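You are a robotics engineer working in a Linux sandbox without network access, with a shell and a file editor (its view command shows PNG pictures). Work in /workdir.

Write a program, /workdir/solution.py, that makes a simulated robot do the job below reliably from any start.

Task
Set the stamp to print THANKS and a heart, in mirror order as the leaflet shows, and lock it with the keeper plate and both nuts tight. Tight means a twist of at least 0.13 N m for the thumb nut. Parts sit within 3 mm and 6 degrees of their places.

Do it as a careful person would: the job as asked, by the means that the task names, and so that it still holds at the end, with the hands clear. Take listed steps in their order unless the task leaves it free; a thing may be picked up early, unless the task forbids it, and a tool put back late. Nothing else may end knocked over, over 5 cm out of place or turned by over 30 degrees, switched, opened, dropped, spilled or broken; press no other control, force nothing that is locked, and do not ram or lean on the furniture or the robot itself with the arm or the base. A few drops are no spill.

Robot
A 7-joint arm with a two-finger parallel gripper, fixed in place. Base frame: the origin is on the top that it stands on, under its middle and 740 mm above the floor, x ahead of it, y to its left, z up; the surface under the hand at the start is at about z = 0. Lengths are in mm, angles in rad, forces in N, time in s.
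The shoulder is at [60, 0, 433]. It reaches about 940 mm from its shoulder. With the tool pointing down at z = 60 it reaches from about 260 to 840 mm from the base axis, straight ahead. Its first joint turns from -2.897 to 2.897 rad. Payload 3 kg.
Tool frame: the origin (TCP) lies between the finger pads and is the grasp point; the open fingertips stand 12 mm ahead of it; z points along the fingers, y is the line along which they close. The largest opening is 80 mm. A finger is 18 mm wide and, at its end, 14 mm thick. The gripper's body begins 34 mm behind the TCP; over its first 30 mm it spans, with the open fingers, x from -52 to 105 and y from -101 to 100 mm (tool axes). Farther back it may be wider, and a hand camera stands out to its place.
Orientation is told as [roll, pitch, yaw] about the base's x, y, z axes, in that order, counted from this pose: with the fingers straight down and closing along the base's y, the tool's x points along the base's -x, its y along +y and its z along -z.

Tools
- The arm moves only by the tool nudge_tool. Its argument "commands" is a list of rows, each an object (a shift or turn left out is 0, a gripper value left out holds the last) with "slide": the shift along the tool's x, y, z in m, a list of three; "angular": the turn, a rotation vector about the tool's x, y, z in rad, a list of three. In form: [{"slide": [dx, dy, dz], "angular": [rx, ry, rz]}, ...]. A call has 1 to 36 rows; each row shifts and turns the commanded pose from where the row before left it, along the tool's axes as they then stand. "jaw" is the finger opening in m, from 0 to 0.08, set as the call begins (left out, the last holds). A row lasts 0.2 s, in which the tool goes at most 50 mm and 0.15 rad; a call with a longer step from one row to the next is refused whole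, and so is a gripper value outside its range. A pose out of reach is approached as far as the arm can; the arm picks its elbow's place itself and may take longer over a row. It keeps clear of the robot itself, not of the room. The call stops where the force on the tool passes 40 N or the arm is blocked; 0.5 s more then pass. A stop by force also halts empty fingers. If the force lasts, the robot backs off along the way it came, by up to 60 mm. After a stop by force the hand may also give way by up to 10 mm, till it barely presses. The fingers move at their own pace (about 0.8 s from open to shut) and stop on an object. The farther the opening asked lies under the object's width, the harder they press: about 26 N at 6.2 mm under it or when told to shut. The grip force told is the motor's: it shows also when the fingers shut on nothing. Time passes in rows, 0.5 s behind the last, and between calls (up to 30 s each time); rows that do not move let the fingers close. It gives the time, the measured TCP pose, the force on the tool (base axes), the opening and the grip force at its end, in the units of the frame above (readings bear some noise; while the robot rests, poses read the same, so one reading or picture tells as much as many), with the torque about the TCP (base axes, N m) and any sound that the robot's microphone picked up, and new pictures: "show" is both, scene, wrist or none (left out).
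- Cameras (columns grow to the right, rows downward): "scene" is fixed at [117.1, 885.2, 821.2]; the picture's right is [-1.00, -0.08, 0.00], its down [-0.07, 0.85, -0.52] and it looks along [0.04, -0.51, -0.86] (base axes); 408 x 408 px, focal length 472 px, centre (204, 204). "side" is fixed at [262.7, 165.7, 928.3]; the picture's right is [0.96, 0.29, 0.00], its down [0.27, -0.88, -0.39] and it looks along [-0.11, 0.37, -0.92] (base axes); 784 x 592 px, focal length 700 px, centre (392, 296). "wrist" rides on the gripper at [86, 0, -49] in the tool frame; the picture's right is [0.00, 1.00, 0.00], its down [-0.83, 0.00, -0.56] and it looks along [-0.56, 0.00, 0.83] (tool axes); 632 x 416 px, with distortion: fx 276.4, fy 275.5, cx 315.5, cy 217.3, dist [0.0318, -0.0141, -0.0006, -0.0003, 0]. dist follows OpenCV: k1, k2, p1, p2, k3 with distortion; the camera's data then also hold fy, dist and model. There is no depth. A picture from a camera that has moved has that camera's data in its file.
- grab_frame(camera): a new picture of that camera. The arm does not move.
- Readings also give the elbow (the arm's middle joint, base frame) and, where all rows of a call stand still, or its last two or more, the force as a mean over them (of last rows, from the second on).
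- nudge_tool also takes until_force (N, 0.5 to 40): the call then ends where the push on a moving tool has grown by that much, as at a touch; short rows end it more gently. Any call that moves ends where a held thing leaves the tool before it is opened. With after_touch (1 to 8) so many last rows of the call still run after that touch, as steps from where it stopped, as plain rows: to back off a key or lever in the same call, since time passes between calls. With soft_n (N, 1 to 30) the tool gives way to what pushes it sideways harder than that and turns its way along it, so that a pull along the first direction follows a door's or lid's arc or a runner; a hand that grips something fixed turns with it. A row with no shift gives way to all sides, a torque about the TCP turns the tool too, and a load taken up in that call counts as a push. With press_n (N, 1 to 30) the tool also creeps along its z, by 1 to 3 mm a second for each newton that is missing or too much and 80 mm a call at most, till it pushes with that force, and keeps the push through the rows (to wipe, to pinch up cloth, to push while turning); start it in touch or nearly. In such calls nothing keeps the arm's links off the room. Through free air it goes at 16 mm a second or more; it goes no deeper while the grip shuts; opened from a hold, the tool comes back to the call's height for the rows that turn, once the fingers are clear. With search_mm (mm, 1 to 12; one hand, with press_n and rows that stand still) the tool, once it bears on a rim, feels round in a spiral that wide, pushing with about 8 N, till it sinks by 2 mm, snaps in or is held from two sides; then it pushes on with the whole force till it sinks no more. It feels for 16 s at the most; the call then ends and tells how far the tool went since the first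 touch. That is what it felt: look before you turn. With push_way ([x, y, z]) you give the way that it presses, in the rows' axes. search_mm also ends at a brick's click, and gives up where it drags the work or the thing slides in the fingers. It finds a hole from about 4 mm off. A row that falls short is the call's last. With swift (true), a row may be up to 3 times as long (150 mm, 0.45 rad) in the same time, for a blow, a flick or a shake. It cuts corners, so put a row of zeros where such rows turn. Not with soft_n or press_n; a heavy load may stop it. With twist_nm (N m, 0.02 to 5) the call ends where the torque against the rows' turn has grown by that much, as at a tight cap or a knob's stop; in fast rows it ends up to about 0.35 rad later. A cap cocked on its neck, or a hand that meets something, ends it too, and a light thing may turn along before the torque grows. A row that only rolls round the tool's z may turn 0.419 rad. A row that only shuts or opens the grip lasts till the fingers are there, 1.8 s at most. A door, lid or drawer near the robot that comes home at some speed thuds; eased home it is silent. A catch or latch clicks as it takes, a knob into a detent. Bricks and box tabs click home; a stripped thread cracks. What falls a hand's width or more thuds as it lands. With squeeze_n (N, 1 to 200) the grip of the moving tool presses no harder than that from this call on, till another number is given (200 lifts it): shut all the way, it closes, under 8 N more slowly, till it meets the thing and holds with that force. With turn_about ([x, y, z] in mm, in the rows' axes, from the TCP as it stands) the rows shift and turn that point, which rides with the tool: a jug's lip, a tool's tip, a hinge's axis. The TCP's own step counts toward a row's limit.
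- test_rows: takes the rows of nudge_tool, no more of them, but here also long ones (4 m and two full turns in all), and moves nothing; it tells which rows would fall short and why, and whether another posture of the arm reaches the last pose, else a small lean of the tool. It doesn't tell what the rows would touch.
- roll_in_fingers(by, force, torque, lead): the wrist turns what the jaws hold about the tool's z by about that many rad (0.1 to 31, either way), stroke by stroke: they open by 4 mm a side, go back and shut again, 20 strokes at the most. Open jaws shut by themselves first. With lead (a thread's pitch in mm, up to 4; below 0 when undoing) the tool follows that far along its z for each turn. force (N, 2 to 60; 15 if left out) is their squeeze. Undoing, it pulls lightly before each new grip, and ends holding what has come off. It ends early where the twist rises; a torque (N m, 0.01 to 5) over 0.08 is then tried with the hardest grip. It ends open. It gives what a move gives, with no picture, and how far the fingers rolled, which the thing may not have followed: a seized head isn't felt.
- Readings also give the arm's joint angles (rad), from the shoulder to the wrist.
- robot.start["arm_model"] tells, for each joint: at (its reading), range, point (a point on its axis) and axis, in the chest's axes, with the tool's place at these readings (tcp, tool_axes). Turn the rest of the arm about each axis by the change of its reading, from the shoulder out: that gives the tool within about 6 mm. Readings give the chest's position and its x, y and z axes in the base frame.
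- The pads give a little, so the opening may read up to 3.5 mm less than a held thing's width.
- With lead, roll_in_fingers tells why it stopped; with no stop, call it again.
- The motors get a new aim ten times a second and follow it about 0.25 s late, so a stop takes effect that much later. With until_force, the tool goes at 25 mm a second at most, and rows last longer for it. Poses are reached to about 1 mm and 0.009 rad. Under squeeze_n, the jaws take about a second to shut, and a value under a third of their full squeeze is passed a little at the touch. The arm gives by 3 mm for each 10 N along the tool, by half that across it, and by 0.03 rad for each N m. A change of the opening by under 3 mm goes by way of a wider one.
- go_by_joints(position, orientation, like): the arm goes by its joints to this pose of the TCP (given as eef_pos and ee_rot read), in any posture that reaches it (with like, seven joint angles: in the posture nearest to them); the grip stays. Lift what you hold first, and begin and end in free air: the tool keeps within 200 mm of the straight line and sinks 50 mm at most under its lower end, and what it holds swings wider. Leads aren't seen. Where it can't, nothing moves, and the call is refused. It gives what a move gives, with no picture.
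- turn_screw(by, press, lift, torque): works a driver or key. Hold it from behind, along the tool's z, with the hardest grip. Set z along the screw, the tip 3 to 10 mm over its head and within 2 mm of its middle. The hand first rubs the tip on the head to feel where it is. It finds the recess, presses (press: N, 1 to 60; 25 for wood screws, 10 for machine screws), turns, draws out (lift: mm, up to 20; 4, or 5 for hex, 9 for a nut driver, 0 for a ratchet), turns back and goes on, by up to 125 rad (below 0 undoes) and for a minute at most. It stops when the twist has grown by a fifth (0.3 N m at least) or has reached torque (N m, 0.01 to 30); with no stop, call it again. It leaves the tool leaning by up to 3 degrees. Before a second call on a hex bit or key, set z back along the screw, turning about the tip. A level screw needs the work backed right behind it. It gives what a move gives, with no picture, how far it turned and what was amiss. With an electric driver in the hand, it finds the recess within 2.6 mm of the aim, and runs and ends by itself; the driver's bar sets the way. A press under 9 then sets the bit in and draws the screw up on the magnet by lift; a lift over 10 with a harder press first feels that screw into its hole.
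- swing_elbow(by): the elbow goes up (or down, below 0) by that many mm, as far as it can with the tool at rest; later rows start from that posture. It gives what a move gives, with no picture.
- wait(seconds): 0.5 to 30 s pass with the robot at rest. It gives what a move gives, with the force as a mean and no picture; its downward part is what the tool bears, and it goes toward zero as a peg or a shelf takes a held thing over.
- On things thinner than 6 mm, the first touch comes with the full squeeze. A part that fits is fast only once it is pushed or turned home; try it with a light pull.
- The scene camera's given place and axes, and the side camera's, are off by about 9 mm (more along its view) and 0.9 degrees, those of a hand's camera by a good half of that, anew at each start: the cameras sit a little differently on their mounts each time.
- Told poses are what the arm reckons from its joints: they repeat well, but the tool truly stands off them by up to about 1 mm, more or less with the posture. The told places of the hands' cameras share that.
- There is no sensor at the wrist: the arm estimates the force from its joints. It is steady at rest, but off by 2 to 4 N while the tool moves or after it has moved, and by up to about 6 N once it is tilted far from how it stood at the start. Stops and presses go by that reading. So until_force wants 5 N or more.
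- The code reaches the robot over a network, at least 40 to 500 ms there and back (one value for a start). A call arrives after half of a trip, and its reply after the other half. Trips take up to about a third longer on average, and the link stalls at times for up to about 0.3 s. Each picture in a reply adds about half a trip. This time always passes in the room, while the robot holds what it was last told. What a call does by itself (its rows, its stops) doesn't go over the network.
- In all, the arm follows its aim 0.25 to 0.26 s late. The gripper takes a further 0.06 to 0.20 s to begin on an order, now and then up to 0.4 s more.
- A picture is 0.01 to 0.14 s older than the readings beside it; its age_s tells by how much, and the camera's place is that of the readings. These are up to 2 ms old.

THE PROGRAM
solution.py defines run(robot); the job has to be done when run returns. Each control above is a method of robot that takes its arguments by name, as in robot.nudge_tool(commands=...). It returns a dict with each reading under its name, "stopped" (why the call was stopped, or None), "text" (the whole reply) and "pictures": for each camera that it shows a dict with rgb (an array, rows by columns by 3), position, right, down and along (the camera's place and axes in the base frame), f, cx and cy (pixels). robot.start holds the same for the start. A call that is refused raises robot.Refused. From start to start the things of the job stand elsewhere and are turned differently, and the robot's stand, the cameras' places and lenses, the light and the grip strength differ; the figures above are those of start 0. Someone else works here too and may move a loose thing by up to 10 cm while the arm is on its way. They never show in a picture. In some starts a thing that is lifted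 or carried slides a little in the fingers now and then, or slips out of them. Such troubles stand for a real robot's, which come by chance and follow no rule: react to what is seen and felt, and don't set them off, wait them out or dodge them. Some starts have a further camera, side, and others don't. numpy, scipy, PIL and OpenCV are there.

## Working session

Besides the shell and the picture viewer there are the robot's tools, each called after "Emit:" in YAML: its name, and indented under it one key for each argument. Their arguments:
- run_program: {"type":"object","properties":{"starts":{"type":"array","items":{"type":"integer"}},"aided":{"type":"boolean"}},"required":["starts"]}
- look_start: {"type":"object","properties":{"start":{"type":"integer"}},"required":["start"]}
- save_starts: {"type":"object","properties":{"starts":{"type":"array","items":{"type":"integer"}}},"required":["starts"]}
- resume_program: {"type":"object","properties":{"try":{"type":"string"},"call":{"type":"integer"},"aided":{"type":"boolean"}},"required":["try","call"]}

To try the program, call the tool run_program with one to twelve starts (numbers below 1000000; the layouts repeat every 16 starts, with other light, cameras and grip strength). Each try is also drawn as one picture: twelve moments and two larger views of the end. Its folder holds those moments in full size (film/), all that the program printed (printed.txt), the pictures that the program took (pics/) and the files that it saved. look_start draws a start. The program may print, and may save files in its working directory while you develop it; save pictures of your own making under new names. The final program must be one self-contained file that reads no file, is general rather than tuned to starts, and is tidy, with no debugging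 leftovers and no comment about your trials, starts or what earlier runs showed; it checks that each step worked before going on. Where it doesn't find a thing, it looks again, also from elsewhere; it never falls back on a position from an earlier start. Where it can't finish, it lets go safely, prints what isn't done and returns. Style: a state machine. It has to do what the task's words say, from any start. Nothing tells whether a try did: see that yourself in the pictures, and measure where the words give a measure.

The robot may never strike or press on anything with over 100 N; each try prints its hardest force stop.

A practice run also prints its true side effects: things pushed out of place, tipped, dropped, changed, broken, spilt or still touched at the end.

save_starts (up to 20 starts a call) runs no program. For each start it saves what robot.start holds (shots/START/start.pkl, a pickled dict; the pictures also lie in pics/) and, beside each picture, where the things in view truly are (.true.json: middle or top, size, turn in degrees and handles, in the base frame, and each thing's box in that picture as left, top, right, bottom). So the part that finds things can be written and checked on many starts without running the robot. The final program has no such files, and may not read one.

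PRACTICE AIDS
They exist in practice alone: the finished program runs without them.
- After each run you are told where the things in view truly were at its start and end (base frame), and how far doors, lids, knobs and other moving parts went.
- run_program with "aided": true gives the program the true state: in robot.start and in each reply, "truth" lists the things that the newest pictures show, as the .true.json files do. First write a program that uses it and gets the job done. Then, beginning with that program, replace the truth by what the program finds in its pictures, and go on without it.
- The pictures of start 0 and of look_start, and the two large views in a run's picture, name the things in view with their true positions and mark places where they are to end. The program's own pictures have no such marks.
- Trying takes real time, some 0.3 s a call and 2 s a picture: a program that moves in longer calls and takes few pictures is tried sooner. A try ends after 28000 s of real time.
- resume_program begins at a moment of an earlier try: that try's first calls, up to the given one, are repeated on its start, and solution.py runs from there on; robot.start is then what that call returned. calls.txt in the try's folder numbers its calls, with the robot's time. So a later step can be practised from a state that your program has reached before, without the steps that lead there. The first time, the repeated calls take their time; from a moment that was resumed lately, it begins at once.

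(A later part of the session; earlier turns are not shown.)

```bash
cd /workdir; cat dev/src/p4.py | sed -n 1,480p
```

```text
# ---------------------------------------------------------------------------------------------
# Grips and viewpoints
# ---------------------------------------------------------------------------------------------

PITCH_RANGE = (-0.42, 0.75)            # of the tool, with its fingertips at the table
PAD = np.array([(x, 0, z) for x in np.arange(-8.5, 9) for z in np.arange(-11.5, 12)])   # 1 mm cells

# Choices for a grip, each with its cost: the height of the fingertips over the part's underside,
# their offset from its middle (across and along their closing), how much wider than the part they
# open, and their roll and yaw against it.
SQUARE = {(0, 0): 0}
ROLLED = {(roll, 0): 12 * abs(roll) for roll in (0, 0.15, -0.15, 0.3, -0.3)}
ASKEW = {(roll, yaw): 12 * abs(roll) + 7 * abs(yaw) for roll in (0, 0.3, -0.3) for yaw in (0, 0.3, -0.3, 0.55, -0.55)}
GRIP_CHOICES = {
    'block': ({9: 0, 16: 1.6, 2: 1}, {(-2, 0): 0, (3, 0): 0.2, (-7, 0): 1, (7, 0): 1}, {18: 0, 9: 1.1}, ASKEW),
    'nut': ({3: 0, 6: 1.5, 10: 1.5}, {(0, 0): 0}, {17: 0, 8: 1.1}, SQUARE),
    'plate': ({0.8: 0, 2.3: 1}, {(x, y): abs(x) / 10 for x in (0, 15, -15, 35, -35) for y in (0, 16.9, -16.9)},
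              {14: 0, 8: 1}, ROLLED),
}
HOVER = 50.0                           # from this far back the hand takes its last look at a part


@dataclass(eq=False)
class Grip:
    pose: np.ndarray                   # of the part, or one that is equal to it
    hold: np.ndarray                   # the tool's pose in the part's frame, once it is gripped
    skew: tuple                        # roll and yaw by which the fingers come askew to that
    width: float                       # what the shut fingers read
    opening: float
    direct: bool                       # the part can go to its place in this grip
    cost: float

    @property
    def stance(self):
        return stance_of(self.pose @ self.hold) + (0, 0, 0, self.skew[0], 0, self.skew[1])


def pinch(shape, hold, axis):
    """How wide a part is between pads that close along one of its axes, and the area they press."""
    pad = apply(hold, PAD)
    for corners in sorted(shape.pinches, key=lambda c: (c[0, axis] - c[1, axis], c[0, 2] - c[1, 2])):
        outside = np.delete(np.maximum(corners[0] - pad, pad - corners[1]), axis, 1).max(1)
        if outside.min() < 2 and abs(corners[:, axis].mean() - hold[axis, 3]) < 4:
            return np.ptp(corners[:, axis]), (outside < 0).sum()
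    return 0, 0


def righting(held):
    """The tool's pitch that brings a held part nearest to upright, and the tilt that is left."""
    pitch = np.clip(np.arctan2(held[0, 2], -held[2, 2]), *PITCH_RANGE)
    return pitch, tilt_of(pose_of([0, 0, 0, 0, pitch, 0]) @ held)


def grips_for(part, pitches):
    """The grips on a part, however it lies, with the fingers closing about level."""
    heights, offsets, gaps, skews = GRIP_CHOICES.get(part.name, GRIP_CHOICES['block'])
    extent = np.ptp(np.vstack(part.shape.pinches), axis=0)
    for pose, axis, side, pitch in itertools.product(equal_poses(part), range(3), (1, -1), pitches):
        closing = pose[:3, axis]
        if abs(closing[2]) > 0.5 or extent[axis] > 60:
            continue
        level = np.cross(closing, Z) / norm(closing[:2])
        up = np.cross(level, closing)
        tool = np.eye(4)
        tool[:3, :3] = np.c_[-side * level, side * closing, -up] @ rigid(turn=pitch * Y)[:3, :3]
        underside = np.abs(up @ pose[:3, :3]) @ np.minimum(part.shape.boxes[0][1] - part.shape.boxes[0][0], 30) / 2
        fingertips = 12 * np.cos(pitch) + 9 * abs(np.sin(pitch))
        tilt = righting(inv(tool) @ pose)[1]
        for height, offset in itertools.product(heights, offsets):
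            tool[:3, 3] = part.middle + np.dot(offset, (level, closing)) + (height + fingertips - underside) * up
            hold = inv(pose) @ tool
            width, area = pinch(part.shape, hold, axis)
            if area < 45:
                continue
            direct = axis == 1 and not pitch and tilt_of(pose) < (0.25 if part.name == 'plate' else 0.12) \
                and (offset == (-2, 0) and height > 8 if part.name in GLYPHS else not offset[1])
            passed = extent[axis] - 3 if part.name in GLYPHS and pose[2, 2] < 0.95 else width
            cost = heights[height] + offsets[offset] + 3 * abs(pitch) + 4 * abs(closing[2]) + 14 * tilt + 150 / area
            for gap, skew in itertools.product(gaps, skews):
                opening = passed + gap + 15 * max(map(abs, skew))
                plain = direct and not any(skew)
                yield Grip(pose, hold, skew, width, opening, plain, cost + gaps[gap] + skews[skew] + 8 * (not plain))


def stood_up(pose, level):
    """A leaning pose, set upright at a level."""
    axis = np.cross(pose[:3, 2], Z)
    turned = rigid(turn=axis * tilt_of(pose) / (norm(axis) + 1e-9)) @ pose
    return upright(*pose[:2, 3], level, yaw_of(turned))


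def settled(thing, table):
    """A measured pose with the noise taken out: level if nearly so, and on the table if near it.
    A nut looks alike from both sides and all round; it is taken as upward, with its y level."""
    pose = thing.pose
    if thing.name == 'nut':
        pose = pose @ NUT_OVER if pose[2, 2] < 0 else pose
        pose = pose @ rigid(turn=np.arctan2(pose[2, 1], pose[2, 0]) * Z)
    if tilt_of(pose) < (0.03 if thing.name == 'plate' else 0.1):
        pose = stood_up(pose, pose[2, 3])
    height = Thing(thing.name, pose).corners[:, 2].min() - table
    return rigid(-height * (height < 2.5) * Z) @ pose


def viewpoints(camera, point, away, pitches):
    """Stances from which the hand camera has the point just above the middle of its picture."""
    for pitch, turn in itertools.product(pitches, np.linspace(*YAW_RANGE, 15)[1:-1]):
        stance = np.array([0, 0, 0, 0, pitch, azimuth(point) + turn])
        stance[:3] = point - apply(pose_of(stance) @ camera.mount, away * np.array([0, -0.08, 1]))
        yield stance


# ---------------------------------------------------------------------------------------------
# The job
# ---------------------------------------------------------------------------------------------

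BLOCK_PITCH = 18.1
ENTRY_GAP = 2.5                        # a block goes in this far from its neighbour, then slides up
SNUG = 0.6                             # and is pressed on by this much
AIMS = ((0, 0), (0, 0), (0, 0.85), (0, -0.85), (-0.85, 0), (0.85, 0))    # of attempts to set a part
NUT_START = 25.1                       # height of a nut's underside where it meets the thread
NUT_SEAT = FRAME_TOP + PLATE_THICK
NUT_HOLD = 15.0                        # height of the TCP over a gripped nut's underside
NUT_OPENING = 29.0
THREAD_PITCH = 1.0
TIGHT = 0.13                           # N m
LIGHT_GRIP, TWIST_GRIP, FULL_GRIP = 10, 30, 200    # N
PATIENCE = 160                         # states that one step of the leaflet may take
CLOSE_VIEW = 270.0                     # a camera this near tells glyphs and edges for sure
SURE = 0.65                            # support of a model that fits what is there
LEAFLET_MARGIN = 14.0                  # once the camera is calibrated
LEAST_SLACK = -22.0                    # where nothing else will do, the hand feels its way this close


class State(Enum):
    SURVEY = auto()
    CALIBRATE = auto()
    CHOOSE = auto()
    APPROACH = auto()
    SEARCH = auto()
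    EXAMINE = auto()
    FIND_PLATE = auto()
    GRIP = auto()
    PUT_ASIDE = auto()
    SET_BLOCK = auto()
    SET_PLATE = auto()
    SET_NUT = auto()
    RUN_DOWN = auto()
    TIGHTEN = auto()
    INSPECT = auto()
    RECOVER = auto()
    GIVE_UP = auto()
    END = auto()


class Job:
    """Each state is the method of its name, and returns the next state."""

    def __init__(self, robot):
        self.robot, self.arm, self.room = robot, Arm(robot), Room()
        self.camera = self.arm.camera
        self.pairs = []                # stereo pairs of the survey
        self.frame = self.plate = self.rest = None
        self.bare = None               # a grid, and each cell's distance from clutter
        self.loose = []                # blocks and nuts that lie about
        self.lumps = []                # things that could be a part that has tumbled
        self.built = {}                # glyph, 'plate' or a stud's x: the part's pose in the frame
        self.twists = {}               # for each tight nut, the twist measured on it
        self.wanted = self.stud = self.part = self.plan = None
        self.held = None               # the pose, in the tool frame, of the part in the fingers
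        self.spot = None               # a point to examine, and from how far
        self.trouble = ''              # the latest setback
        self.begin_step()

    def begin_step(self):
        self.effort = self.attempts = 0
        self.last_seen = None          # where the wanted part was
        self.searched = []             # spots examined since then
        self.there_before = [thing.place for thing in self.loose + self.lumps]
        self.failed_grips = []
        self.out_of_reach = []         # stances at the part's place that the arm found no way to
        self.heights = []              # of the nut in hand, before each stroke
        self.bites = []                # twists measured on it
        return State.CHOOSE

    def run(self, state=State.SURVEY):
        while state is not State.END:
            dbg('STATE', state.name, self.wanted, self.arm.reply['clock'])
            self.effort += 1
            try:
                following = getattr(self, state.name.lower())()
            except (Setback, self.robot.Refused) as trouble:
                print(f'{state.name} ({self.wanted}): {trouble}')
                dbg('SETBACK', trouble)
                self.effort, self.trouble = self.effort + 4, str(trouble)
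                following = State.END if state is State.GIVE_UP else State.RECOVER
            state = State.GIVE_UP if self.effort > PATIENCE and following is not State.END else following

    # -- what is where ------------------------------------------------------------------------

    def built_things(self):
        return [Thing(key if key in SHAPES else 'nut', self.frame.pose @ pose) for key, pose in self.built.items()]

    def fixtures(self):
        """The frame, the plate's rest, and the plate while it lies about."""
        away = 'plate' in self.built or (self.wanted == 'plate' and self.held is not None)
        return [self.frame, self.rest] + [self.plate] * (not away)

    def obstacles(self, but=None):
        things = self.fixtures() + self.built_things() + self.loose + self.lumps
        return solids_of(thing for thing in things if thing is not but)

    def warm_solids(self):
        return solids_of(t for t in [self.rest, *self.built_things(), *self.loose] if t.name != 'plate')

    def load_solids(self, view):
        return [] if self.held is None else Thing(self.part.name, view.tool @ self.held).solids

    def measure(self, view, thing):
        """Fits a loose part to a close view, and returns the support."""
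        level = tilt_of(thing.pose) < 1e-3
        others = solids_of(t for t in self.fixtures() + self.built_things() if t is not thing) + self.load_solids(view)
        seen = max((fit([view], thing, leeway, others, reach)
                    for leeway, reach in ([(LEVEL, 4)] if level else [(NEARBY, 4), (3 * np.array(NEARBY), 9)])),
                   key=lambda seen: seen.support)
        dbg('   measure', thing.name, seen.pose[:3, 3], np.degrees(yaw_of(seen.pose)), np.degrees(tilt_of(seen.pose)), seen.support)
        thing.measured = seen.support > SURE and not lacks_glyph(view, thing.name, seen.pose, others)
        if thing.measured:
            thing.pose = stood_up(seen.pose, thing.place[2]) if level else seen.pose
            thing.seen_from = norm(view.eye - thing.place)
        return seen.support * thing.measured

    def merge(self, view, grid, screens, known, found):
        """Joins things found in a view to those known, keeping of each the better sighting.
        Returns all of them, and those that this view has measured."""
        support = {thing: 0 for thing in found}
        for thing in found:
            stands_clear = not hidden(thing.place[None] + Z, view.eye, solids_of(self.fixtures()))[0]
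            if thing.name != 'lump' and thing.seen_from < CLOSE_VIEW and stands_clear:
                support[thing] = self.measure(view, thing)
        kept = []
        for old in known:
            away = norm(view.eye - old.place)
            twins = [new for new in found if apart(new.middle, old.middle) < 17]
            around = old.middle + box_points(slab(11, 11, 0, 10), 99)
            if away < CLOSE_VIEW and view.sees(around, screens).all() and grid.covers(old.place, 25):
                best = max((support[new] for new in twins), default=0)
                support[old] = self.measure(view, old) if old.measured else 0
                keep = support[old] > best + 0.02
            else:
                keep = all((old.measured or old.seen_from < away) and not new.measured for new in twins)
            if keep:
                kept.append(old)
                found = [new for new in found if new not in twins]
        return kept + found, [thing for thing in kept + found if support.get(thing)]

    def note(self, view):
        """Updates the loose parts and the lumps from a view. Returns the parts that it measured."""
        screens = self.room.screens + grown(solids_of(self.built_things()), 2) + self.load_solids(view)
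        grid, level = Grid(view.ground(600), min(view.eye[2], 420), 1), self.room.table
        found = find_blocks(view, grid, level, screens) + find_nuts(view, grid, level, screens)
        found = [thing for thing in found if thing.name not in self.built and grid.covers(thing.place, 18)]
        self.loose, measured = self.merge(view, grid, screens, self.loose, found)
        self.loose = [thing for thing in self.loose if thing.measured or thing.seen_from > 0.8 * CLOSE_VIEW]
        screens = self.room.screens + self.load_solids(view)
        lumps = find_lumps(view, grid, level, screens + grown(self.warm_solids(), 4))
        lumps, _ = self.merge(view, grid, screens, self.lumps, lumps)
        self.lumps = [lump for lump in lumps if all(apart(lump.middle, t.middle) > 17 for t in self.loose)]
        dbg('   lumps', [t.place[:2].round().astype(int).tolist() for t in self.lumps])
        return measured

    def refit_frame(self, view):
        """Corrects the frame's pose from a view; false if it isn't where it was."""
        covers = self.room.screens + self.obstacles(but=self.frame) + self.load_solids(view)
        seen = fit([view], self.frame, (1.5, 1.5, 0.05, 1e-4, 1e-4, 0.02), covers, reach=5)
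        dbg('   refit frame', twist_of(inv(self.frame.pose) @ seen.pose) * (1, 1, 1, 57, 57, 57), seen.support)
        if seen.support > 0.42:
            self.frame.pose = stood_up(seen.pose, self.room.table)
        return seen.support > 0.42

    def locate_frame(self, unlike=()):
        """Looks across the whole frame, wherever near its last place it now stands."""
        across = self.arm.stance[5] + wrap(2 * (yaw_of(self.frame.pose) - self.arm.stance[5]) + np.pi) / 2
        for away in (220, 330):
            view = self.look_at(self.frame.place, away, across, unlike=unlike) or self.arm.look()
            if self.refit_frame(view):
                return view
            yaws = yaw_of(self.frame.pose) + np.arange(-np.pi / 2, np.pi / 2, 0.035)
            score, pose = find_outline(view, 'frame', self.room.table, self.frame.place, 130, self.room.screens, yaws)
            before, self.frame.pose = self.frame.pose, pose
            if score > 0.4 and self.refit_frame(view):
                return view
            self.frame.pose = before
        raise Setback('the frame is not where it was')

    def place_of(self, key):
        """Where a part belongs, as a pose in the frame."""
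        if key == 'plate':
            return rigid(FRAME_TOP * Z)
        if key not in GLYPHS:
            return rigid((self.stud, 0, NUT_START) if key == 'nut' else (key, 0, NUT_SEAT))
        x = POCKET_END - BLOCK_LONG / 2 - 0.1 - BLOCK_PITCH * GLYPHS.index(key)
        if key == GLYPHS[-1] and GLYPHS[-2] in self.built:
            x = (self.built[GLYPHS[-2]][0, 3] - BLOCK_LONG / 2 - POCKET_END) / 2
        return rigid((x, 0, POCKET_FLOOR))

    def misplaced(self, view, keys):
        """Measures built parts in a view; returns the keys of those that are not in their places."""
        things, wrong = dict(zip(self.built, self.built_things())), []
        for key in keys:
            thing = things[key]
            others = solids_of(t for t in things.values() if t is not thing) + self.frame.solids[1:]
            leeway = (1.5, 1, 0.05, 1e-3, 1e-3, 0.03) if key in GLYPHS else (1.5, 1.5, 2, 0.03, 0.03, 0.02)
            seen = fit([view], thing, leeway, others + self.room.screens)
            there = seen.support > 0.55 and not lacks_glyph(view, key, seen.pose, others + self.room.screens)
            local = inv(self.frame.pose) @ seen.pose
            off = Thing(thing.name, local).corners - Thing(thing.name, self.place_of(key)).corners
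            dbg('   built', key, twist_of(local) * (1, 1, 1, 57, 57, 57), norm(off, axis=1).max(), seen.support)
            in_the_way = key == GLYPHS[-2] and GLYPHS[-1] not in self.built and off[:, 0].mean() < -1.3
            if there:
                self.built[key] = stood_up(local, self.place_of(key)[2, 3])
            if not there or norm(off, axis=1).max() > 3.4 or in_the_way:
                wrong.append(key)
        return wrong

    def verify(self, view):
        """The built parts that are not in their places, in this view and in one from elsewhere."""
        wrong = self.misplaced(view, self.built) if self.refit_frame(view) else list(self.built)
        return self.misplaced(self.locate_frame([view]), wrong) if wrong else []

    def check_work(self, view):
        """Whether all that is built is in place. If a part is not, it and those that came after
        it count as lying about again."""
        wrong, things = self.verify(view), dict(zip(self.built, self.built_things()))
        for key in itertools.dropwhile(lambda key: key not in wrong, things):
            del self.built[key]
            if key in GLYPHS:
                self.loose.append(replace(things[key], scores={key: 1}, measured=True))
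        return not wrong

    def lose(self, place):
        """Notes that the wanted part is not where it should be, and was last at this place."""
        self.last_seen, self.searched = np.r_[place[:2], self.room.table + 12], []

    # -- getting about ------------------------------------------------------------------------

    def front(self, opening=None, spacing=30):
        """Points on the fingers and on their load, in the tool frame."""
        points = [box_points(corners, spacing) for corners in finger_boxes(opening or self.arm.opening)]
        if self.held is not None:
            points += [apply(self.held, box_points(corners, spacing)) for corners in self.part.shape.boxes]
        return np.vstack(points)

    def way_to(self, goal, onward=(), opening=None):
        """A way to the goal that is free and that the arm can follow, and then onward; or None."""
        front = self.front(opening)
        floor = min(0, *(self.room.slack(stance, front) for stance in (goal, *onward)))
        for way in itertools.islice(self.room.ways(self.arm.stance, goal, front), 8 * (floor >= LEAST_SLACK)):
            if self.arm.can_follow([*way, *onward], self.room, floor):
                return way
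        return None

    def first_way(self, options, goals):
        """The first option that the arm has a way for, and that way; `goals` gives an option's
        arguments for `way_to`. Finding none, the arm unwinds and tries them once more."""
        for again, some in enumerate(itertools.tee(options)):
            if again and not self.unwind():
                break
            for option in some:
                way = self.way_to(*goals(option))
                if way is not None:
                    return option, way
        return None, None

    def lift(self):
        """Draws the hand back, and up over what lies on the table, as far as it will go."""
        back = backed(self.arm.aim, 20)
        way = [self.arm.aim, back, self.room.lifted(back, self.front())]
        return self.arm.nudge(spread(way, CARRYING, 1), rests=1)

    def unwind(self):
        if self.room.lifted(self.arm.stance, self.front())[2] > self.arm.stance[2]:
            self.lift()
        unwound = self.arm.unwind(self.room, self.front())
        dbg('   unwind', unwound, self.arm.joints, self.arm.stance)
        return unwound

    def follow(self, way, look=False, **options):
        """Moves along a way; warily, if it begins or ends near a leaflet or a wall."""
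        if min(self.room.gap(apply(pose_of(end), HAND), 0) for end in (self.arm.aim, way[-1])) < -4:
            options['until_force'] = 12
        return self.arm.move(way, BRISK if self.held is None else CARRYING, look, **options)

    def go(self, goal, look=False, **options):
        _, way = self.first_way([goal], lambda stance: [stance])
        if way is None:
            raise Setback('no free way')
        return self.follow(way, look, **options)

    def look_at(self, point, away, yaw=None, pitches=(0.15, 0.45, -0.15), unlike=()):
        """A view of a point from the free stance whose yaw is nearest to the one given, and from
        elsewhere than the views `unlike`; or None."""
        front, options = self.front(), []
        for stance in viewpoints(self.camera, point, away, pitches):
            stance = self.room.lifted(stance, front)
            eye = (pose_of(stance) @ self.camera.mount)[:3, 3]
            slack = self.room.slack(stance, front)
            if slack > 0 and not hidden(point[None] + 10 * Z, eye, self.room.screens)[0]:
                turn = stance[5] - self.arm.stance[5] if yaw is None else wrap(stance[5] - yaw)
                alike = sum(max(130 - norm(eye - view.eye), 0) for view in unlike)
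                options.append((abs(turn) + 2 * abs(stance[4] - pitches[0]) - min(slack - 4, 0) + alike / 20, stance))
        _, way = self.first_way(sorted(options, key=lambda option: option[0])[:10], lambda option: option[1:])
        return way and self.follow(way, look=True)

    def draw_back(self, by, look=False):
        return self.follow([backed(self.arm.aim, by)], look)

    # -- states: finding out how things stand -------------------------------------------------

    def survey(self):
        """Looks over the table from above the leaflets, until frame, plate and a leaflet are found."""
        self.arm.move([np.r_[self.arm.aim[:2], 400, self.arm.aim[3:]]], jaw=0.004)
        scene = self.robot.start['pictures']['scene']
        middle = scene['position'] - scene['along'] * scene['position'][2] / scene['along'][2]
        bearing, radius, best, done = azimuth(middle), 430.0, {}, []
        for count, offset in enumerate((0, 0, -0.5, 0.5, -1.0, 1.0, -1.5, 1.5, -2.0, 2.0)):
            station = np.clip(bearing + offset, -2.3, 1.85)
            if count >= 4 and len(best) == 2 and self.room.leaflets:
                break
            if all(abs(station - other) > 0.22 for other in done):
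                done.append(station)
                self.pairs.append(self.stereo_pair(station, radius + 4 * (self.effort % 11)))
            if count >= 3:
                self.room.leaflets = find_leaflets(self.pairs)
                best = self.find_frame_and_plate()
            elif not count:
                score, pose = find_outline(self.pairs[-1][0], 'plate', REST_TOP, self.pairs[-1][0].ground(600), 340)
                if score > 0.6:
                    bearing = azimuth(pose[:3, 3]) + 0.1
                    radius = np.clip(norm((pose[:3, 3] - SHOULDER)[:2]), 430, 500)
        if len(best) < 2:
            raise Setback('frame and plate were not both found')
        self.frame, self.plate = best['frame'], best['plate']
        dbg('   found', self.frame.place, self.plate.place, [(p[:2, 3].round(), round(np.degrees(yaw_of(p))), round(l), round(r)) for p, l, r in self.room.leaflets])
        return State.CALIBRATE

    def stereo_pair(self, bearing, radius):
        def stance(bearing, radius):
            return np.r_[SHOULDER[:2] + radius * heading(bearing)[:2], 400, 0, 0.3, bearing]

        arc = [stance(b, radius) for b in np.linspace(azimuth(self.arm.aim), bearing, 5)[1:]]
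        way = [s + (self.arm.aim - stance(azimuth(self.arm.aim), radius)) * share
               for s, share in zip(arc, (0.75, 0.5, 0.25, 0))]
        return self.arm.move(way, look=True), self.arm.move([stance(bearing, radius + 60)], look=True)

    def find_frame_and_plate(self):
        found = {}
        for name, z in (('plate', REST_TOP), ('frame', 0)):
            screens = grown(self.room.solids + solids_of(found.values()), 10)
            score, pose = max((find_outline(view, name, z, view.ground(600), 340, screens) for view, _ in self.pairs),
                              key=lambda match: match[0])
            dbg('   outline', name, score, pose[:3, 3])
            if score > 0.6:
                found[name] = Thing(name, pose)
        return found

    def calibrate(self):
        """Views the frame from all sides to learn how the camera sits, then maps the table."""
        far = [view for pair in self.pairs for view in pair]
        turns = [yaw_of(self.frame.pose) + quarter * np.pi / 2 for quarter in range(4)]
        turns.sort(key=lambda yaw: stance_of(upright(*self.frame.place, yaw) @ rigid(turn=np.pi * Y))[5])
        near = [self.look_at(self.frame.place, 200, yaw, pitches) or self.arm.look()
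                for yaw, pitches in zip(turns, itertools.cycle([(0, 0.3), (0.4, 0.15)]))]
        self.room.table, agreeing = calibrate(self.camera, far + near, [self.frame, self.plate], self.room.screens)
        dbg('   mount', self.camera.mount[:3, 3], self.room.table, agreeing, self.frame.place, np.degrees(yaw_of(self.frame.pose)))
        if agreeing < 5:
            raise Setback('the views of the frame do not agree')
        self.camera.mount_error, self.room.margin = 1.0, LEAFLET_MARGIN
        self.room.leaflets = find_leaflets(self.pairs) or self.room.leaflets
        dbg('   leaflets', [apply(p, [(l, 0, 0), (r, 0, 0)])[:, :2].round().ravel() for p, l, r in self.room.leaflets])
```

```bash
cd /workdir; cat dev/src/p4.py | sed -n 480,780p
```

```text
        dbg('   leaflets', [apply(p, [(l, 0, 0), (r, 0, 0)])[:, :2].round().ravel() for p, l, r in self.room.leaflets])
        if self.room.leaflets:
            pose, *_ = min(self.room.leaflets, key=lambda l: distance(self.frame.place[None], [leaflet_solid(*l)])[0])
            if np.cos(yaw_of(pose) - yaw_of(self.frame.pose)) < 0:
                self.frame.pose = self.frame.pose @ FLIP
        self.rest = Thing('rest', self.plate.pose @ rigid(-REST_TOP * Z))
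        self.map_table(far)
        for view in far + near:
            self.note(view)
        dbg('   loose', [(t.name, t.place[:2].round().tolist(), bool(t.measured)) for t in self.loose])
        return self.begin_step()

    def map_table(self, views):
        patches = [view.flatten(Grid(self.frame.place, 200, 4), 0, self.room.screens) for view in views]
        self.camera.table_colour += np.median(np.vstack([colours[seen] for colours, seen in patches]), 0)
        grid = Grid(self.frame.place, 700, 4)
        seen, bare = np.sum([bare_table(view, grid, self.room.screens) for view in views], 0)
        bare = cv2.morphologyEx(((bare > 0) & (2 * bare >= seen)).astype(np.uint8), cv2.MORPH_OPEN, np.ones((3, 3)))
        regions = cv2.connectedComponents(bare)[1]
        around = apply(self.frame.pose, rectangle(160, 70, 0, 10)[0])
        table = np.isin(regions, grid.read(regions, around)) & (bare > 0)
        self.bare = grid, grid.step * cv2.distanceTransform(table.astype(np.uint8), cv2.DIST_L2, 5)
        if table.sum() > 1000:
            self.room.outline = np.insert(ConvexHull(grid.place(*np.nonzero(table))).equations, 2, 0, axis=1)

    def steps_left(self):
        return [key for key in (*GLYPHS, 'plate') if key not in self.built] \
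            + [stud for stud in (STUD_X, -STUD_X) if stud not in self.twists]

    def choose(self):
        """Takes up the next step of the leaflet that is not done, or first what lies in its way."""
        if self.trouble and self.built and 'plate' not in self.built:
            self.trouble = ''
            self.check_work(self.locate_frame())
        if not self.steps_left():
            return State.INSPECT
        step = self.steps_left()[0]
        self.wanted, self.stud = (step, None) if step in SHAPES else ('nut', step)
        if step in GLYPHS:
            entry = [apply(self.frame.pose, box_points(corners, 4) + self.place_of(step)[:3, 3] + (-ENTRY_GAP, 0, z))
                     for corners in SHAPES[step].boxes for z in (0, 5, 10)]
            self.wanted = next((thing.name for thing in [self.plate, *self.loose] if thing.name != step
                                and distance(np.vstack(entry), thing.solids).min() < 0), step)
        return State.RUN_DOWN if step in self.built else State.APPROACH

    def is_due(self, name):
        return name == 'nut' and 'plate' in self.built or name == self.steps_left()[0]

    def is_new(self, thing):
        return all(apart(thing.place, place) > 25 for place in self.there_before)

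    def suspects(self):
        """Things that could be the wanted part in some odd pose."""
        return self.lumps + [thing for thing in self.loose
                             if not thing.measured or (thing.name != self.wanted and self.is_new(thing))]

    def search(self):
        """Picks the next spot to look at for the wanted part: where it was, things that are not
        made out yet, and then the whole table."""
        centre = self.frame.place if self.last_seen is None else self.last_seen
        spots = [(0, centre, 245)] * (self.last_seen is not None)
        for thing in self.suspects() * (self.wanted != 'plate'):
            unlikely = self.last_seen is not None and not self.is_new(thing)
            odds = 300 * (1 - thing.scores.get(self.wanted, 0.6)) + 900 * unlikely
            spots.append((odds + norm(thing.place - centre) / 2, thing.middle, 180))
        grid, room = self.bare
        for point in Grid(centre, 520, 260).points(self.room.table):
            if grid.read(room, point + Grid((0, 0), 90, 30).points(0)).max() > 20:
                spots.append((450 + norm(point - centre) / 2, point, 400))
        for _, point, away in sorted(spots, key=lambda spot: spot[0]):
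            if not any(norm(point - old) < 22 and away == old_away for old, old_away in self.searched):
                self.spot = point, away
                return State.EXAMINE
        return State.GIVE_UP

    def add_view(self, views, point, away):
        """Adds a view of a point from a new side; false if the hand gets nowhere to see it."""
        view = self.look_at(point, away, unlike=views) or self.look_at(point, away + 70, unlike=views)
        views += [view] * (view is not None)
        return view is not None

    def examine(self):
        """Looks at a spot; if a lump lies there, from three sides, to see if it is the wanted part."""
        (point, away), self.spot = self.spot, None
        self.searched.append((point, away))
        views, lumpy = [], False
        while len(views) < 3 and (not views or lumpy or self.failed_grips) and self.add_view(views, point, away):
            if self.wanted == 'plate':
                self.plate.measured = False
                return State.FIND_PLATE
            self.note(views[-1])
            if away > 200:
                return State.APPROACH
            near = [thing.middle for thing in self.suspects() if apart(thing.place, point) < 32]
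            lumpy = bool(near or (lumpy and self.failed_grips))
            point = min(near, key=lambda middle: norm(middle - point), default=point)
        if lumpy:
            self.searched.append((point, away))
            self.make_out(views, point)
        return State.APPROACH

    def make_out(self, views, point):
        """Tries whether the lump at a point is the wanted part, in any pose."""
        self.loose = [thing for thing in self.loose if apart(thing.middle, point) > 17]
        others = solids_of(t for t in self.fixtures() + self.built_things() if t.name in ('frame', 'plate'))
        seen, match = find_pose(views, self.wanted, point, self.warm_solids(), others + self.room.screens)
        part = Thing(self.wanted, seen.pose, {self.wanted: match}, norm(views[0].eye - point), measured=True)
        height = part.middle[2] - self.room.table
        dbg('   pose', part.middle, np.degrees(tilt_of(part.pose)), height, match, seen.support)
        if min(match, seen.support) > 0.5 and match + seen.support > 1.3 and 2 < height < 45:
            part.pose = settled(part, self.room.table)
            self.loose.append(part)
            self.lumps = [lump for lump in self.lumps if apart(lump.middle, part.middle) > 25]

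    def find_plate(self):
        """Looks for the plate's outline in the present view, then measures it from three sides,
        for it may lie at any height and lean on something."""
        view, screens = self.arm.look(), self.room.screens
        matches = [find_outline(view, 'plate', self.room.table + level, view.ground(500), 220, screens)
                   for level in (REST_TOP, 0, BLOCK_TOP)]
        score, pose = max(matches, key=lambda match: match[0])
        views = []
        while score > 0.45 and len(views) < 3 and self.add_view(views, pose[:3, 3], 230):
            pass
        if views:
            leans = [rigid(turn=(roll, pitch, 0)) for roll in (0, 0.3, -0.3) for pitch in (0, 0.1, -0.1)]
            seen = max((fit(views, Thing('plate', pose @ lean), FREE, screens, reach=12)
                        for _, pose in matches for lean in leans), key=lambda seen: seen.support)
            dbg('   plate?', score, twist_of(seen.pose), np.degrees(tilt_of(seen.pose)), seen.support)
            if seen.support > 0.55:
                self.plate.pose, self.plate.measured = settled(Thing('plate', seen.pose), self.room.table), True
                return self.begin_step() if self.plate_is_set(views[-1]) else State.APPROACH
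        return State.SEARCH

    def plate_is_set(self, view):
        """Counts the plate as built if a view shows it in its place, over all the blocks."""
        if not self.is_due('plate') or norm(self.plate.place - self.frame.place) > 25:
            return False
        self.built['plate'] = self.place_of('plate')
        return self.check_work(view)

    # -- states: picking up -------------------------------------------------------------------

    def stances_at_place(self, name, held):
        """The stances that bring a part, held in this way, to its place; the handiest first."""
        turns = {'nut': np.arange(12) * np.pi / 6, 'plate': (0, np.pi)}.get(name, (0,))
        options = []
        for turn in turns:
            stance = stance_of(self.frame.pose @ self.place_of(name) @ upright(0, 0, 0, turn) @ inv(held))
            slack = self.room.slack(stance, self.front(35))
            if slack > LEAST_SLACK / 2 and all(abs(stance[5] - old[5]) > 0.2 for old in self.out_of_reach):
                swing = abs(stance[5] - self.arm.stance[5]) + 0.7 * abs(stance[5] - azimuth(stance) - 0.8)
                options.append((swing - min(slack, 0), stance))
        return [stance for _, stance in sorted(options, key=lambda option: option[0])]

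    def clearance(self, stance, points, but=None):
        """How near points of the hand come to things on the table, on their last bit of way down."""
        points = np.vstack([apply(pose_of(backed(stance, by)), points) for by in (0, 14)])
        points = points[points[:, 2] < self.room.table + 60]
        return distance(points, self.obstacles(but)).min()

    def grip_options(self, part, only_direct=False):
        """The grips that have room, best first; last of all those that use up the safety margin."""
        options, hands, tight = [], {}, []
        for grip in grips_for(part, (0,) if only_direct else (0, 0.25, -0.25, -0.12, 0.5, *PITCH_RANGE)):
            if grip.direct or not only_direct:
                stance = grip.stance
                failures = sum(norm((stance - old) * (1, 1, 1, 40, 40, 40)) < 11 for old in self.failed_grips)
                scraping = stance[2] - self.room.table < 13.5
                turn = abs(stance[5] - self.arm.stance[5])
                options.append((grip.cost + 6 * failures + 2 * scraping + 0.3 * turn, grip, stance))
        for cost, grip, stance in sorted(options, key=lambda option: option[0]):
            if grip.opening not in hands:
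                hands[grip.opening] = self.front(grip.opening), np.vstack([self.front(grip.opening, 5), HAND])
            coarse, fine = hands[grip.opening]
            slack = self.room.slack(stance, coarse)
            if slack < LEAST_SLACK or (grip.direct and not self.stances_at_place(part.name, inv(grip.hold))):
                continue
            slack = min(slack, self.room.slack(backed(stance, HOVER), coarse))
            if slack < 0:
                tight.append((cost - slack, grip, fine))
            elif self.clearance(stance, fine, part) > 1.5:
                yield grip
        for _, grip, fine in sorted(tight, key=lambda option: option[0]) * (not only_direct):
            if self.clearance(grip.stance, fine, part) > 1.5:
                yield grip

    def candidate(self):
        """The loose part that is most likely the wanted one. A lost nut is looked for at once."""
        if self.wanted == 'plate':
            return self.plate if self.plate.measured or self.last_seen is None else None
        named = [thing for thing in self.loose if thing.name == self.wanted]
        if self.stud == STUD_X and self.searched and len(named) < 2:
            return None
        near = apply(self.frame.pose, self.place_of(self.wanted)[:3, 3]) if self.last_seen is None else self.last_seen
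        return min(named, key=lambda t: norm(t.place - near) / 300 - t.scores[t.name] - t.measured, default=None)

    def orient(self, part):
        """The faces of a nut look alike; which is its top follows from how it was last let go."""
        last = self.part or part
        if part.name == 'nut' == last.name and apart(part.middle, last.middle) < 60 \
                and part.pose[:3, 2] @ last.pose[:3, 2] < 0:
            part.pose = part.pose @ NUT_OVER

    def approach(self):
        """Hovers over the wanted part, ready to grip, and looks whether it is still there."""
        part = self.candidate()
        if part is None:
            return State.SEARCH
        self.orient(part)
        self.last_seen = part.middle
        grip, way = self.first_way(
            itertools.islice(self.grip_options(part), 40),
            lambda grip: (backed(grip.stance, HOVER), [grip.stance], max(grip.opening, self.arm.opening)))
        if way is None:
            self.spot = part.middle, 180
            raise Setback('no grip has room')
        dbg('   grip', grip.stance, grip.direct, grip.width, grip.opening, grip.cost, len(way), self.room.slack(grip.stance, self.front()))
        self.failed_grips.append(grip.stance)
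        view = self.follow(way, look=True, jaw=grip.opening / 1000)
        self.failed_grips.pop()
        if part is self.plate:
            if not self.measure(view, part):
                return State.SEARCH
        else:
            measured = self.note(view)
            if part in self.loose and part not in measured:
                if self.measure(view, part):
                    measured.append(part)
                else:
                    self.loose.remove(part)
            named = [thing for thing in measured if thing.name == self.wanted]
            if not named and any(apart(lump.middle, part.middle) < 25 for lump in self.lumps):
                self.failed_grips.append(grip.stance)
                self.spot = part.middle, 180
                return State.EXAMINE
            if not named:
                return State.APPROACH
            part = min(named, key=lambda thing: norm(thing.middle - self.last_seen))
            self.orient(part)
        fine = np.vstack([self.front(grip.opening, 5), HAND])
        for pose in equal_poses(part):
            moved, now = twist_of(inv(grip.pose) @ pose), replace(grip, pose=pose)
            if norm(moved[:3]) < 10 and norm(moved[3:]) < 0.2 and self.clearance(now.stance, fine, part) > 0.8 \
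                    and self.room.slack(now.stance, self.front()) > min(self.room.slack(grip.stance, self.front()), 0) - 4:
                part.pose, self.part, self.plan = pose, part, now
                return State.GRIP
        return State.APPROACH

    def grip(self):
        """Goes down round the part, shuts the fingers and checks that it is between them."""
        grip, part, stance = self.plan, self.part, self.plan.stance
        self.failed_grips.append(stance)
        self.spot, part.measured = (part.middle, 180), False
        if part in self.loose:
            self.loose.remove(part)
        self.arm.settle(backed(stance, 26), 1.0)
        if self.arm.feel(26 * pose_of(stance)[:3, 2], 7) and norm((self.arm.stance - stance)[:3]) > 2.5:
            raise Setback('the fingers met something on the way down')
        self.arm.settle(stance, 0.8)
        self.arm.jaws(0, squeeze_n=FULL_GRIP)
        dbg('   shut', self.arm.stance - stance, self.arm.opening, self.arm.reply['grip_force'])
        if abs(self.arm.opening - grip.width) > (10 if any(grip.skew) else 1.6):
            raise Setback(f'the fingers shut to {self.arm.opening} mm')
        self.failed_grips, self.spot, self.attempts = [], None, 0
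        self.held = inv(grip.hold)
        self.held[[0, 2], 3] += (inv(self.arm.pose) @ pose_of(stance))[[0, 2], 3]
        if not grip.direct or not self.is_due(part.name):
            return State.PUT_ASIDE
        return {'plate': State.SET_PLATE, 'nut': State.SET_NUT}.get(part.name, State.SET_BLOCK)

    def check_load(self, view):
        """Measures how the part sits in the fingers, where it may have slid or tipped."""
        pivot = np.array([0, 0, 5.0])
        shifts = sorted(itertools.product((0, -3, 3, -6, 6), (0, 3, -3, 6, 9, 12), (0, -0.15, 0.15, -0.35, 0.35)),
                        key=lambda shift: norm(np.array(shift) * (1, 0.6, 20)))
        best = None
        for dx, dz, tip in shifts:
            guess = view.tool @ rigid(pivot + (dx, 0, dz), tip * Y) @ rigid(-pivot) @ self.held
            seen = fit([view], Thing(self.part.name, guess), (3, 0.3, 3, 0.005, 0.1, 0.005), reach=5)
            best = seen if best is None or seen.support > best.support else best
            if best.support > 0.72:
                break
        dbg('   load', twist_of(inv(view.tool @ self.held) @ best.pose) * (1, 1, 1, 57, 57, 57), best.support, self.arm.opening)
        if best.support < 0.55:
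            raise Setback('the part is not in the fingers as it was')
        sight = (view.eye - best.pose[:3, 3]) / norm(view.eye - best.pose[:3, 3])
        nearer = (best.pose - view.tool @ self.held)[:3, 3] @ sight
        self.held = inv(view.tool) @ rigid(-nearer * sight * (abs(nearer) < 1.5)) @ best.pose
        slid = twist_of(self.plan.hold @ self.held)
        if norm(slid[:3]) > 7 or norm(slid[3:]) > 0.17:
            raise Setback('the part has slid too far in the fingers')

    def release(self, opening):
        self.arm.jaws(opening)
        self.part.pose, self.held = self.arm.pose @ self.held, None

    def free_places(self):
        """Spots of bare table near the frame, the handiest first."""
        grid, room = self.bare
        points = grid.points(self.room.table)[(room > 30).ravel()][::7]
```

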